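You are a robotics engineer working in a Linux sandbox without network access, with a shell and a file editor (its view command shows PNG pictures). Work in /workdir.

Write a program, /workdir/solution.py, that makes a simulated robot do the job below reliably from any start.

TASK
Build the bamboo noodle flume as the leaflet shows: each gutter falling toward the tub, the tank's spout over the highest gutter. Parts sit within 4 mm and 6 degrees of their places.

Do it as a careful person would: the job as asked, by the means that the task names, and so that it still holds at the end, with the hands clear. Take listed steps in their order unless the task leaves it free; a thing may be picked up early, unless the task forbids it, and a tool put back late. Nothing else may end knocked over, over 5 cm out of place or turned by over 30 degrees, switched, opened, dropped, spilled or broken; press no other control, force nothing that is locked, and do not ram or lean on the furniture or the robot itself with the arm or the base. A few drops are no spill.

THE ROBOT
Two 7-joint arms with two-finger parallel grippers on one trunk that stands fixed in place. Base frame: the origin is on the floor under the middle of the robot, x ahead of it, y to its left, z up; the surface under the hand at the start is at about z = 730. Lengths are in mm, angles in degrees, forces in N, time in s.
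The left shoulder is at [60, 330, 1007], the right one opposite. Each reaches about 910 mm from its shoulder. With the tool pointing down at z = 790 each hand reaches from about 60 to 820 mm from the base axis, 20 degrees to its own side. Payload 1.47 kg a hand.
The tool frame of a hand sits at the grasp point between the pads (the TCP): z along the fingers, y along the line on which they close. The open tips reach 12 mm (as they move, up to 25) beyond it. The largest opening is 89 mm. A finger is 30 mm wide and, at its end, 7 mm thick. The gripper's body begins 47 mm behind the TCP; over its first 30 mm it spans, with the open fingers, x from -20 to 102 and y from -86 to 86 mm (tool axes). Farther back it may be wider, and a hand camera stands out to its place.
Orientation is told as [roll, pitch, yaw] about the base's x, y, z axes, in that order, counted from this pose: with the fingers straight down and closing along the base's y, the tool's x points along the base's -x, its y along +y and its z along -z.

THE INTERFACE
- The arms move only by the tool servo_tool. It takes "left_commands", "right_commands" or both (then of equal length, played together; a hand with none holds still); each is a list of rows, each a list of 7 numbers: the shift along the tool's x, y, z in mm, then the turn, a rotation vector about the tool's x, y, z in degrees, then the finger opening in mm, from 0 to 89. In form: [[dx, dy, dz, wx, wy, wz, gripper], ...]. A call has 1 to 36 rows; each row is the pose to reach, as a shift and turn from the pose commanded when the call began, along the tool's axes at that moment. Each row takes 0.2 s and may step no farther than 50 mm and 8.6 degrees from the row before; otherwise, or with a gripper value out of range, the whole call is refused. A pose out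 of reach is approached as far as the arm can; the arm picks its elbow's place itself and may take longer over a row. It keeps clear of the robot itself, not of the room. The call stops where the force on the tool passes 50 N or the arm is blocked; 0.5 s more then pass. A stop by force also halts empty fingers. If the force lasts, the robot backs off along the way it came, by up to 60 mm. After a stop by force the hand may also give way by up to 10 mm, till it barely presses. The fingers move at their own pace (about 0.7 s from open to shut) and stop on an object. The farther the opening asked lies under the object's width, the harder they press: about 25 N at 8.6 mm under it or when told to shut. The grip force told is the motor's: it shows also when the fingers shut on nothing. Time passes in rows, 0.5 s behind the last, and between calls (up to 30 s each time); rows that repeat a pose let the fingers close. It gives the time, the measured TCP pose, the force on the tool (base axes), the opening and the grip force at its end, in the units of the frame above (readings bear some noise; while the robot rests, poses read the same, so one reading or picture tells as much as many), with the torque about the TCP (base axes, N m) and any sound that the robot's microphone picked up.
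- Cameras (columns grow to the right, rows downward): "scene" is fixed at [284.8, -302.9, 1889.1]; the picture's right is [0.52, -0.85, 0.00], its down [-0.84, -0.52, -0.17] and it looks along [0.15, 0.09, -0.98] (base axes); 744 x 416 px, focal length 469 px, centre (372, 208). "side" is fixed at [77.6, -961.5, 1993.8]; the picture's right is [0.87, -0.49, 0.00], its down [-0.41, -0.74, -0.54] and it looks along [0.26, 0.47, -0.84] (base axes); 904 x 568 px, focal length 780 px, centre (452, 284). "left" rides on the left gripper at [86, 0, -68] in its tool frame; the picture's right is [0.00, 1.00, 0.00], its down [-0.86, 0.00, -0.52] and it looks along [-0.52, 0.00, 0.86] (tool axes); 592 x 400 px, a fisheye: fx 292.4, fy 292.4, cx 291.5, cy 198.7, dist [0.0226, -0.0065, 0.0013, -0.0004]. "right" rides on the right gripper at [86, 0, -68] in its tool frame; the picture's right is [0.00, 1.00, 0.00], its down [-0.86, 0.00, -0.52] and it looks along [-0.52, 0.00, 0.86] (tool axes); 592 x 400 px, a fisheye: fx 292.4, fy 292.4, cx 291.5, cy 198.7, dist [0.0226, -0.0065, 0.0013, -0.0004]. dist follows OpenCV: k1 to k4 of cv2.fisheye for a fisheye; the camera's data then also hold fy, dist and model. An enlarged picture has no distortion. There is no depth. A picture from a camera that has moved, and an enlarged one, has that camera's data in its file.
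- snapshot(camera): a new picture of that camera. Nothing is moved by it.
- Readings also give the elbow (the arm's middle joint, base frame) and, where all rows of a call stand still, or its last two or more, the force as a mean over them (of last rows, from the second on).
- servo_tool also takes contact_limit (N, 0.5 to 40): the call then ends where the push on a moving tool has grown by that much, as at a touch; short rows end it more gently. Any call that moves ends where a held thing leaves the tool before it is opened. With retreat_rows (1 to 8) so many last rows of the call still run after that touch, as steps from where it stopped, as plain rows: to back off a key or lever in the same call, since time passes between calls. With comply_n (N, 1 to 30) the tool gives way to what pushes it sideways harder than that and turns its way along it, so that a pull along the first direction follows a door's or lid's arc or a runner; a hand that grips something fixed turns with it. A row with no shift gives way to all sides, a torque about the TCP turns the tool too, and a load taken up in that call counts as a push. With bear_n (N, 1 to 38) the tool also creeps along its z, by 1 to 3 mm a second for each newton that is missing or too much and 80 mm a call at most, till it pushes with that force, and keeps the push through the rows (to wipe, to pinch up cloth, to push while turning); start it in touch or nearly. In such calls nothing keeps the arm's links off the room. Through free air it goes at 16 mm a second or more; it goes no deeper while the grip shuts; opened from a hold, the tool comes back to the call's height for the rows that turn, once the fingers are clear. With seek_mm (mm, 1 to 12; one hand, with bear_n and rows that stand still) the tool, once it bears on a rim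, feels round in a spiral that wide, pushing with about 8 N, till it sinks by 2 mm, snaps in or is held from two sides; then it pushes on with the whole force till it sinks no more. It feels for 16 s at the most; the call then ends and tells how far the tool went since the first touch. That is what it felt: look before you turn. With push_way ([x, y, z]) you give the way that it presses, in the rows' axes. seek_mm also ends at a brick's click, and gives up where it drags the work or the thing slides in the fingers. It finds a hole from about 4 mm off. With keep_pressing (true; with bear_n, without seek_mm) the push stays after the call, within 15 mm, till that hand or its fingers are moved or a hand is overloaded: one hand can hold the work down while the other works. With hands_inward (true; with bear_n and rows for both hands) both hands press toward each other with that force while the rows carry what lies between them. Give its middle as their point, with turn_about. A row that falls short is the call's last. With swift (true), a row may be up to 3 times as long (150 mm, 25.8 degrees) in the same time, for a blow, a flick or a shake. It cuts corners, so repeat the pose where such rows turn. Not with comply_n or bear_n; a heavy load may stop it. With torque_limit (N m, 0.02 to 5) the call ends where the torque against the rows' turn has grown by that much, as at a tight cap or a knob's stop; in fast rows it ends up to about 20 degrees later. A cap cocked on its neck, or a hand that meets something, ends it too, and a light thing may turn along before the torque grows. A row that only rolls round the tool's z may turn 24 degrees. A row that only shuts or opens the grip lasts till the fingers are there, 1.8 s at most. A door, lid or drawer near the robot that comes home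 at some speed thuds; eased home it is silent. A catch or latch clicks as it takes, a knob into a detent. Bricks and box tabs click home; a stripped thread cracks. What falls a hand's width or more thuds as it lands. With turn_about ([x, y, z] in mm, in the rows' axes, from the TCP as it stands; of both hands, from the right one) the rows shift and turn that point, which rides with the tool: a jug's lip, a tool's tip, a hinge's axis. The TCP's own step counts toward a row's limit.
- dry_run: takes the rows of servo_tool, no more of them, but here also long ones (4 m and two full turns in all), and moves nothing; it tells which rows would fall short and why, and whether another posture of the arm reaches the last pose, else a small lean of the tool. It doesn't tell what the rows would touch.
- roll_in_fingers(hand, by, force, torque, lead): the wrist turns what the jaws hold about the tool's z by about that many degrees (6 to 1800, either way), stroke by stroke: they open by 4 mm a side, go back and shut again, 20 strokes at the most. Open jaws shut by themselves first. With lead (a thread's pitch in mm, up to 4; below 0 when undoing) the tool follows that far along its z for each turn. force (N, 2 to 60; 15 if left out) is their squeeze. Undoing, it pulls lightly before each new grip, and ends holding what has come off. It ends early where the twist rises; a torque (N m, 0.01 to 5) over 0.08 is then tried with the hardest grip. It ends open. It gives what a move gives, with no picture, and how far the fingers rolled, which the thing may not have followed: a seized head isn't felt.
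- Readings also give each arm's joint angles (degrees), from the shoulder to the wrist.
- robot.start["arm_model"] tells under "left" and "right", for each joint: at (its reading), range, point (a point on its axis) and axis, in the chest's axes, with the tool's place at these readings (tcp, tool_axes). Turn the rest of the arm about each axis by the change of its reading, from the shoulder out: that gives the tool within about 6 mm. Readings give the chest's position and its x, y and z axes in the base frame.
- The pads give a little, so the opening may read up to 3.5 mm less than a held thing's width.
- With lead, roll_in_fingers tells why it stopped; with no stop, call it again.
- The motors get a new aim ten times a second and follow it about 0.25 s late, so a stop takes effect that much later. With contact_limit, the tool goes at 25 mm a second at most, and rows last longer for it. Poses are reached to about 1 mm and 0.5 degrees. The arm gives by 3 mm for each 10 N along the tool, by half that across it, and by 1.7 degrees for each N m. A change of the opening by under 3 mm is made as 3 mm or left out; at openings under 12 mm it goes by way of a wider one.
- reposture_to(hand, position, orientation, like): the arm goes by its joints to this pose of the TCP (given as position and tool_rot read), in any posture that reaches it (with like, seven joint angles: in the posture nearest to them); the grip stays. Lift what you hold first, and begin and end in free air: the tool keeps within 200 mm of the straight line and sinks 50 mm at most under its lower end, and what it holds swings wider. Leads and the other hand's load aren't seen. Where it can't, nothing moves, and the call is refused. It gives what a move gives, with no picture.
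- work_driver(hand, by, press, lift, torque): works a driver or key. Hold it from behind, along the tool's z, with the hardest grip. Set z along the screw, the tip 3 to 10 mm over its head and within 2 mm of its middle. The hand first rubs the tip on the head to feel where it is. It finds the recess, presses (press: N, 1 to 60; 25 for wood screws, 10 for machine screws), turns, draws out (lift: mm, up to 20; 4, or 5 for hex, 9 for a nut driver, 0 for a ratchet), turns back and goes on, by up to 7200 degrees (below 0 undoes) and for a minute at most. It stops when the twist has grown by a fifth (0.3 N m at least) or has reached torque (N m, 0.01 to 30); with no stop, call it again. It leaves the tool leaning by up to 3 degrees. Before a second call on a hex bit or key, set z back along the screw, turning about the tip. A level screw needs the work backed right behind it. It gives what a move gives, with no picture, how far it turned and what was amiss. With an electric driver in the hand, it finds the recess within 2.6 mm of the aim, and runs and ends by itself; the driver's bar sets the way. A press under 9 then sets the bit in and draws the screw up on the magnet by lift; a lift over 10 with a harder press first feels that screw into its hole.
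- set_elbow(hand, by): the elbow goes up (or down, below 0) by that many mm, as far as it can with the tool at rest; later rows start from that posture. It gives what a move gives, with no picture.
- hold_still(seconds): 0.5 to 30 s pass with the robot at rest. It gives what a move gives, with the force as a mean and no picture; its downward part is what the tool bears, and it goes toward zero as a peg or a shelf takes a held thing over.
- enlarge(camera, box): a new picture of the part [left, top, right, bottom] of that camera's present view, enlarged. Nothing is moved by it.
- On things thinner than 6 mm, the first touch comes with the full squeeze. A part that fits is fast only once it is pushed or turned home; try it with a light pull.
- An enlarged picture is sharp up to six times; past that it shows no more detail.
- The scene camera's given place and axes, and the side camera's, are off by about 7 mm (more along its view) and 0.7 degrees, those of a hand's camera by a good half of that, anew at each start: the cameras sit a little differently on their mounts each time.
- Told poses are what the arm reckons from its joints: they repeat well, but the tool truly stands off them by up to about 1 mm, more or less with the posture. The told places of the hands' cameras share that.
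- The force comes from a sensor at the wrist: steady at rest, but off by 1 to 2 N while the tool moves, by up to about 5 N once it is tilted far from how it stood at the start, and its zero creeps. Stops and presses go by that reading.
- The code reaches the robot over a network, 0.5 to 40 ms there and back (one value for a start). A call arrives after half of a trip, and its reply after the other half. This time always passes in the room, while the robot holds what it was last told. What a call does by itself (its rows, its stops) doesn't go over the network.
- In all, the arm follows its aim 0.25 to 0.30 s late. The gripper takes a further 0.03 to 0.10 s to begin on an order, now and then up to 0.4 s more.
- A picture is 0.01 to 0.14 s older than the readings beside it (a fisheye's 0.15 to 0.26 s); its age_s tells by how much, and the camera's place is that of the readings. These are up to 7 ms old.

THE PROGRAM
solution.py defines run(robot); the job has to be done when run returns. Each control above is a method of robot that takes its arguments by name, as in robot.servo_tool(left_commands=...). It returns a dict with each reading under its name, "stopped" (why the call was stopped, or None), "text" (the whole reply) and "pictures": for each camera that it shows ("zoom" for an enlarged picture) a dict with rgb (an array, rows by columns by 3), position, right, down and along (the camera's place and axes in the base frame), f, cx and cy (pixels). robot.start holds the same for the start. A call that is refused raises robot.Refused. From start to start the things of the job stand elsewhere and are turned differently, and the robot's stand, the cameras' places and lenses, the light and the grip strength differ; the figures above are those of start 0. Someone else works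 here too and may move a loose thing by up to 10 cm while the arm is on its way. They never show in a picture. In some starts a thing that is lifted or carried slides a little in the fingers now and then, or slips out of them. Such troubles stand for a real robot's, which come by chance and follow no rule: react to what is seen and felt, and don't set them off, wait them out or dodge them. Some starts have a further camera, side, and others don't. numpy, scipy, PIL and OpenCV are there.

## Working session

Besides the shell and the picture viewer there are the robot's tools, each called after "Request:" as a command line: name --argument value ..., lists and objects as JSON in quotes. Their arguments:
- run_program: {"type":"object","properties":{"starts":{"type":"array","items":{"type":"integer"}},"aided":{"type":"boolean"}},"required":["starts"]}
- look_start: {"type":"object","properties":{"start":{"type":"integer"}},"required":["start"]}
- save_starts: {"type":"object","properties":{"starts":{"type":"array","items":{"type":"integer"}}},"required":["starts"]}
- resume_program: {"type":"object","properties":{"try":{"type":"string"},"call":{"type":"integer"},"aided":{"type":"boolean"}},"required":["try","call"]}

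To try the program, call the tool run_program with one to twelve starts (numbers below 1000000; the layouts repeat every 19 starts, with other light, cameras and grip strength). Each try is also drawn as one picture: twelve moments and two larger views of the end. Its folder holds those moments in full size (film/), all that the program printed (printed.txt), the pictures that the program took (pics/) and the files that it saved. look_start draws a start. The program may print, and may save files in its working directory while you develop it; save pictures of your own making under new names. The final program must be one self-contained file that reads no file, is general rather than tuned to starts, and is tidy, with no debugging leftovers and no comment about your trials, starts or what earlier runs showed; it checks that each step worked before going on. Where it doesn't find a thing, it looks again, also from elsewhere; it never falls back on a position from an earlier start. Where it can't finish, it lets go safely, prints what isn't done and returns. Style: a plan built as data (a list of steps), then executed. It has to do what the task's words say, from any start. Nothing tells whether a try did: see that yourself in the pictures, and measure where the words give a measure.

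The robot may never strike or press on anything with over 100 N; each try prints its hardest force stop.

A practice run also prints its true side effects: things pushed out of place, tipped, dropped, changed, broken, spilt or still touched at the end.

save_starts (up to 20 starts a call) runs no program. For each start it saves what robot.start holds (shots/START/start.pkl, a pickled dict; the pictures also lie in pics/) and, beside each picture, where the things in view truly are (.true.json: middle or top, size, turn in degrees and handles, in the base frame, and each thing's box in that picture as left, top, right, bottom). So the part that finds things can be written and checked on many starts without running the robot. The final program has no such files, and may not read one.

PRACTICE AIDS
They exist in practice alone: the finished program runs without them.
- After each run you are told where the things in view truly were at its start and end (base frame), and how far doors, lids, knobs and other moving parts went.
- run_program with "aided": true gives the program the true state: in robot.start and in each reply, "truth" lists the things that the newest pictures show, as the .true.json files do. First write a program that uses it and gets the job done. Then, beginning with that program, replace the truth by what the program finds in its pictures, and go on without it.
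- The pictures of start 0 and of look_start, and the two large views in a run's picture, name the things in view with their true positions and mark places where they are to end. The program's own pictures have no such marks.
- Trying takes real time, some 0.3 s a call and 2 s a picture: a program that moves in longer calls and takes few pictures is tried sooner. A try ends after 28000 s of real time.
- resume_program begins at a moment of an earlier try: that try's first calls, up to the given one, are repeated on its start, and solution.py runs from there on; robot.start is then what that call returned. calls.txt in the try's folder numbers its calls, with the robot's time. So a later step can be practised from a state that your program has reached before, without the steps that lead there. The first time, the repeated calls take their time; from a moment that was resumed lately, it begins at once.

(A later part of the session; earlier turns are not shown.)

View /workdir/w/m1.png

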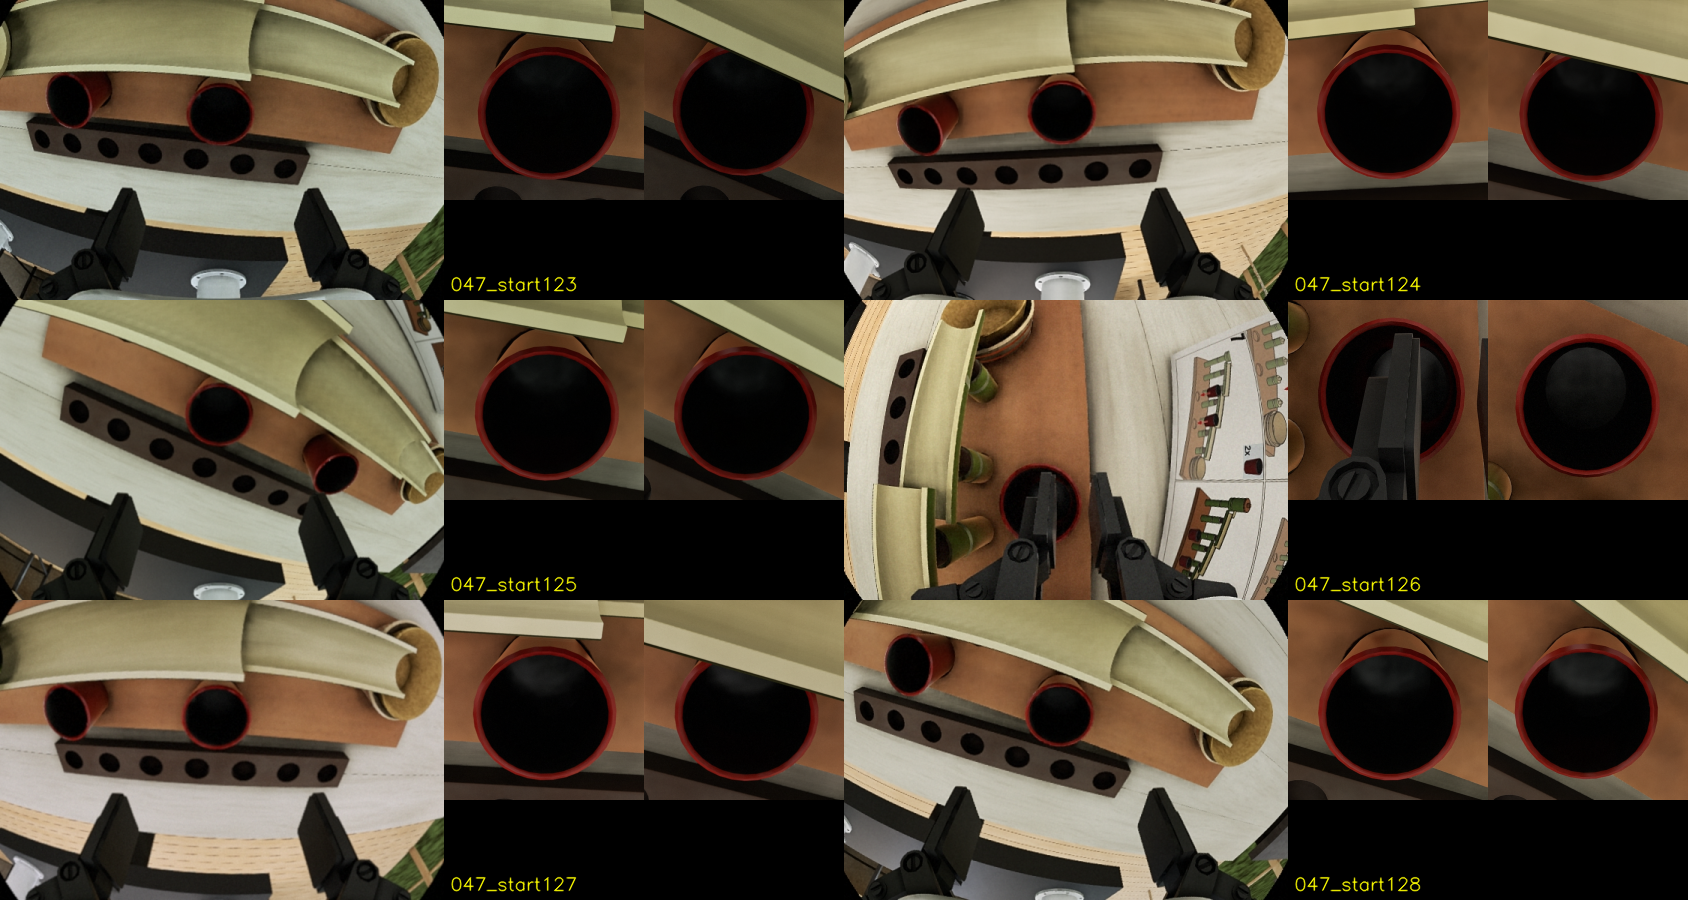

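View /workdir/runs/047_start126/film.png

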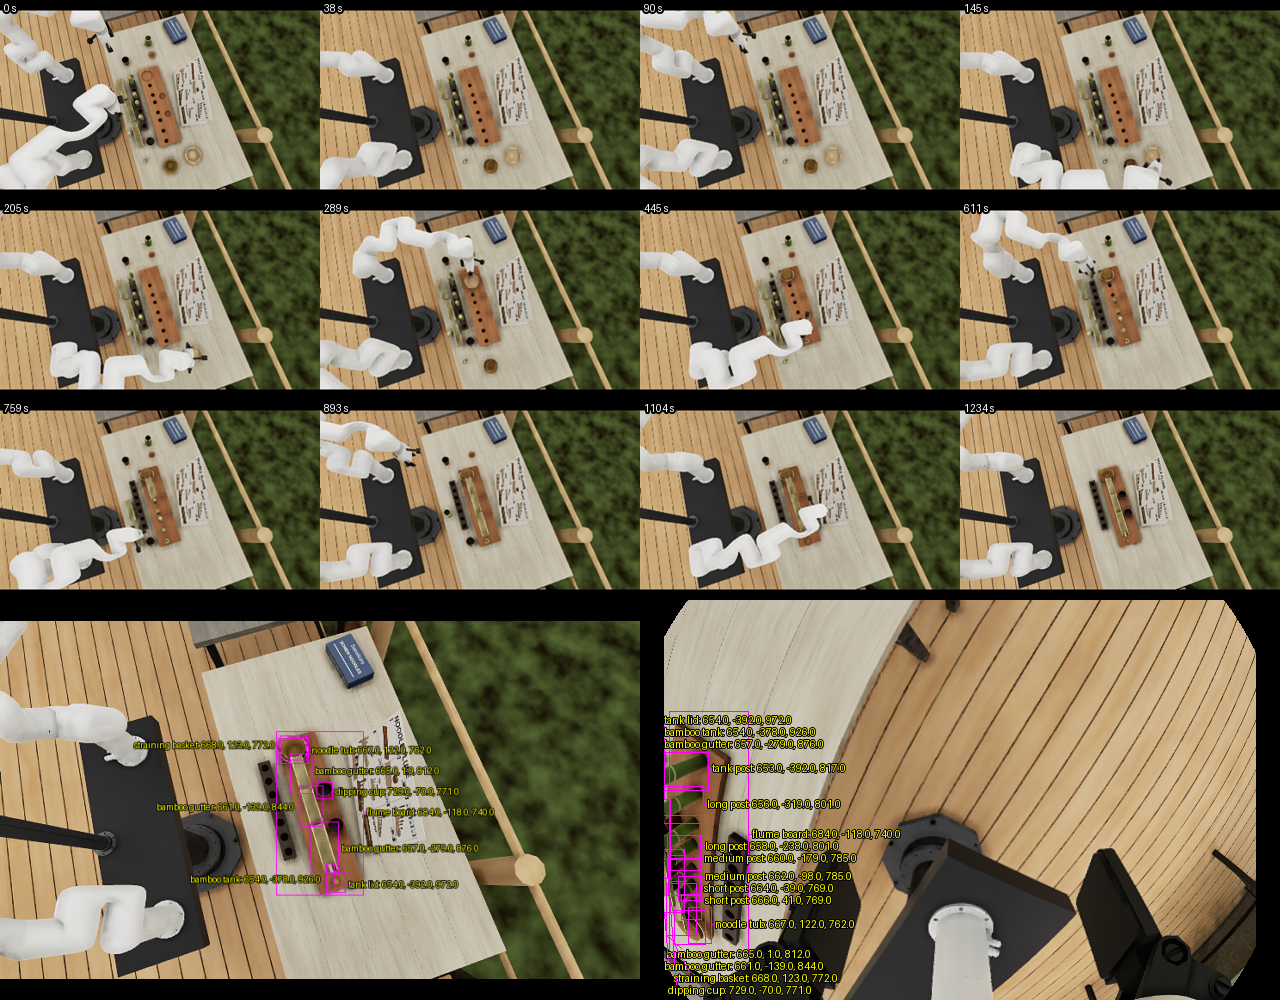

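```bash
cd /workdir; cat > w/meas.py <<'E'
import numpy as np
# board (x,y,turn); then posts x7, gutters x3, tank, lid, tub, basket, cup: true (x,y) at the end
D={117:((538,-316,-90),[(563,-40),(562,-194),(562,-114),(561,-334),(562,-255),(561,-395),(561,-474),(562,-294),(563,-154),(561,-434),(563,-55),(563,-40),(560,-555),(561,-556),(496,-225)]),
118:((687,-150,-90),[(709,126),(710,-29),(710,52),(710,-89),(710,-169),(710,-229),(710,-310),(711,-269),(710,11),(710,-129),(710,110),(710,124),(711,-390),(710,-391),(642,-60)]),
119:((537,-250,-90),[(560,25),(560,-129),(561,-49),(561,-189),(560,-269),(560,-410),(560,-328),(561,-368),(560,-88),(561,-229),(561,11),(560,26),(559,-491),(561,-491),(494,-159)]),
120:((637,-150,-90),[(659,126),(660,-29),(661,51),(660,-90),(660,-169),(660,-229),(660,-309),(660,-268),(659,-128),(661,12),(660,111),(661,126),(661,-391),(661,-390),(593,-59)]),
121:((637,-300,-90),[(660,-24),(660,-179),(661,-99),(660,-239),(660,-319),(661,-460),(660,-380),(661,-419),(660,-139),(661,-278),(660,-39),(660,-25),(660,-541),(662,-540),(593,-209)]),
122:((587,-150,-90),[(610,125),(610,-29),(610,51),(610,-170),(610,-89),(610,-309),(610,-229),(610,-269),(610,-129),(611,12),(610,110),(611,125),(609,-389),(610,-390),(543,-199)]),
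123:((522,-223,-90),[(543,52),(545,-102),(543,-23),(545,-242),(545,-162),(545,-302),(546,-382),(546,-342),(545,-202),(544,-62),(544,37),(544,51),(547,-463),(547,-463),(479,-274)]),
124:((529,-311,-89),[(549,-36),(550,-110),(550,-190),(553,-330),(551,-250),(553,-390),(554,-471),(552,-290),(551,-149),(554,-429),(549,-51),(549,-35),(555,-551),(555,-552),(484,-222)]),
125:((537,-200,-90),[(560,75),(560,-79),(560,2),(560,-140),(560,-219),(560,-279),(560,-359),(560,-318),(561,-38),(560,-178),(561,61),(560,75),(559,-439),(561,-440),(493,-249)]),
126:((684,-118,88),[(653,-392),(656,-319),(658,-238),(662,-98),(660,-179),(664,-39),(666,41),(665,1),(657,-279),(661,-139),(654,-378),(654,-392),(667,122),(668,123),(729,-70)]),
127:((691,-234,-90),[(713,41),(712,-113),(713,-33),(713,-173),(714,-253),(714,-394),(714,-313),(715,-353),(713,-212),(713,-73),(713,26),(713,41),(715,-474),(715,-474),(647,-144)]),
128:((588,-93,-90),[(612,181),(612,27),(613,107),(611,-32),(611,-113),(611,-173),(610,-252),(610,-212),(611,-72),(612,68),(613,166),(613,181),(610,-333),(609,-333),(544,-1)])}
seats=np.array([(23,y) for y in (275,201,121,61,-19,-79,-159,-119,21,162,260,-240)]+[(-44,91),(-44,-49)],float)
for s,((x,y,a),P) in D.items():
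    t=np.radians(a+90); R=np.array([[np.cos(t),-np.sin(t)],[np.sin(t),np.cos(t)]])
    S=seats@R.T+[x,y]
    print(s, round(np.linalg.norm(np.array(P)[:,None]-S,axis=2).min(1).max(),1))
E
python3 w/meas.py; grep -n -i "open(\|pickle\|truth\|\.save\|imwrite\|debug\|trial\|start [0-9]\|earlier\|TODO" solution.py; sed -n 1,30p solution.py; grep -n "^STEPS" -A28 solution.py; grep -i -c "thud" runs/04[67]_start*/calls.txt; grep -n -i "thud\|left the tool" runs/04[67]_start*/calls.txt | cut -c1-220
```

```text
117 2.2
118 1.4
119 1.4
120 1.4
121 2.0
122 1.4
123 2.2
124 1.9
125 1.4
126 2.6
127 2.0
128 2.2
705:        trials = leaders[rng.integers(len(leaders), size=900)]
706:        trials = np.vstack([leaders, trials + rng.uniform(-spread, spread, trials.shape)])
707:        k = np.rint((trials @ rates.T - offsets[0]) / (offsets[1] - offsets[0])).astype(int)
708:        merit = smooth[rows, k.clip(0, len(offsets) - 1)].sum(1) - 1.5 * (trials ** 2).sum(1)
709:        leaders = trials[np.argsort(-merit)[:10]]
1684:            guess, earlier = thing.pose, phantoms[thing.kind]
1685:            if len(earlier) > 2 or any(sits_at(thing, pose) for pose in earlier):
1689:                earlier.append(guess)
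"""Builds the bamboo noodle flume that the leaflet shows.

The hand cameras survey the table and are calibrated on the holes of the board. The parts are
then put in place one by one in the leaflet's order (see STEPS). Each part is looked at right
before it is taken, again in the fingers over its place, and once more after it has been let go.
Lengths are in mm, angles in degrees, and places in the robot's base frame unless said otherwise.
"""
import copy
import itertools
from collections import Counter, namedtuple
from functools import cached_property, lru_cache

import cv2
import numpy as np
from scipy.ndimage import gaussian_filter1d
from scipy.spatial.distance import cdist
from scipy.spatial.transform import Rotation

TABLE = 730.0
WORK_LO, WORK_HI = np.array([170.0, -1000.0]), np.array([1060.0, 620.0])
EX, EY, EZ = np.eye(3)


# ---------------------------------------------------------------------------------------------
# Geometry
# ---------------------------------------------------------------------------------------------

def turn(vector):
    return Rotation.from_rotvec(np.asarray(vector, float), degrees=True).as_matrix()

1548:STEPS = [
1549-    Step("tub", "tub", (TUB_X, FLUME_Y, RECESS_FLOOR), BOARD_TOP - RECESS_FLOOR, 0, ()),
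1550-    Step("basket", "basket", (TUB_X, FLUME_Y, RECESS_FLOOR + 8.3), 29, 3, ("tub",)),
1551-    post_step(7, "tank post"),
1552-    post_step(6, "long post"),
1553-    post_step(5, "long post"),
1554-    post_step(4, "medium post"),
1555-    post_step(3, "medium post"),
1556-    post_step(2, "short post"),
1557-    post_step(1, "short post"),
1558-    gutter_step("lowest gutter", 1, "short post"),
1559-    gutter_step("middle gutter", 3, "medium post", "lowest gutter"),
1560-    gutter_step("highest gutter", 5, "long post", "middle gutter"),
1561-    Step("tank", "tank", TANK_SEAT, PEG, 0, ("post 7", "highest gutter")),
1562-    Step("lid", "lid", np.add(TANK_SEAT, [0, 0, 73]), 7, 0, ("tank",)),
1563-    Step("first cup", "cup", (CUP_XS[1], CUP_Y, RECESS_FLOOR), BOARD_TOP - RECESS_FLOOR, 0, ()),
1564-    Step("second cup", "cup", (CUP_XS[0], CUP_Y, RECESS_FLOOR), BOARD_TOP - RECESS_FLOOR, 0, ()),
1565-]
1566-
1567-SURVEY = {"right": [(370, -700), (630, -700), (630, -450), (630, -200), (370, -200), (370, -450)],
1568-          "left": [(370, 300), (370, 50), (630, 50), (630, 300)]}
1569-SURVEY_HEIGHT = 1050.0
1570-PATCHES = lattice([400, -780], [700, 400], 300)
1571-MOST_TRIES = 16
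1572-NUDGES = [(0, 0), (0, 0), *(1.6 * rays(4, -45)[[0, 2, 1, 3], :2]), (0, 0)]
1573-
1574-
1575-def misfit(thing, goal):
1576-    """How far (mm) and by what angle a thing is off a pose; a round thing's spin doesn't count."""
runs/046_start117/calls.txt:0
runs/046_start118/calls.txt:0
runs/046_start119/calls.txt:0
runs/046_start120/calls.txt:0
runs/046_start121/calls.txt:0
runs/046_start122/calls.txt:0
runs/047_start123/calls.txt:0
runs/047_start124/calls.txt:0
runs/047_start125/calls.txt:0
runs/047_start126/calls.txt:0
runs/047_start127/calls.txt:0
runs/047_start128/calls.txt:0
```

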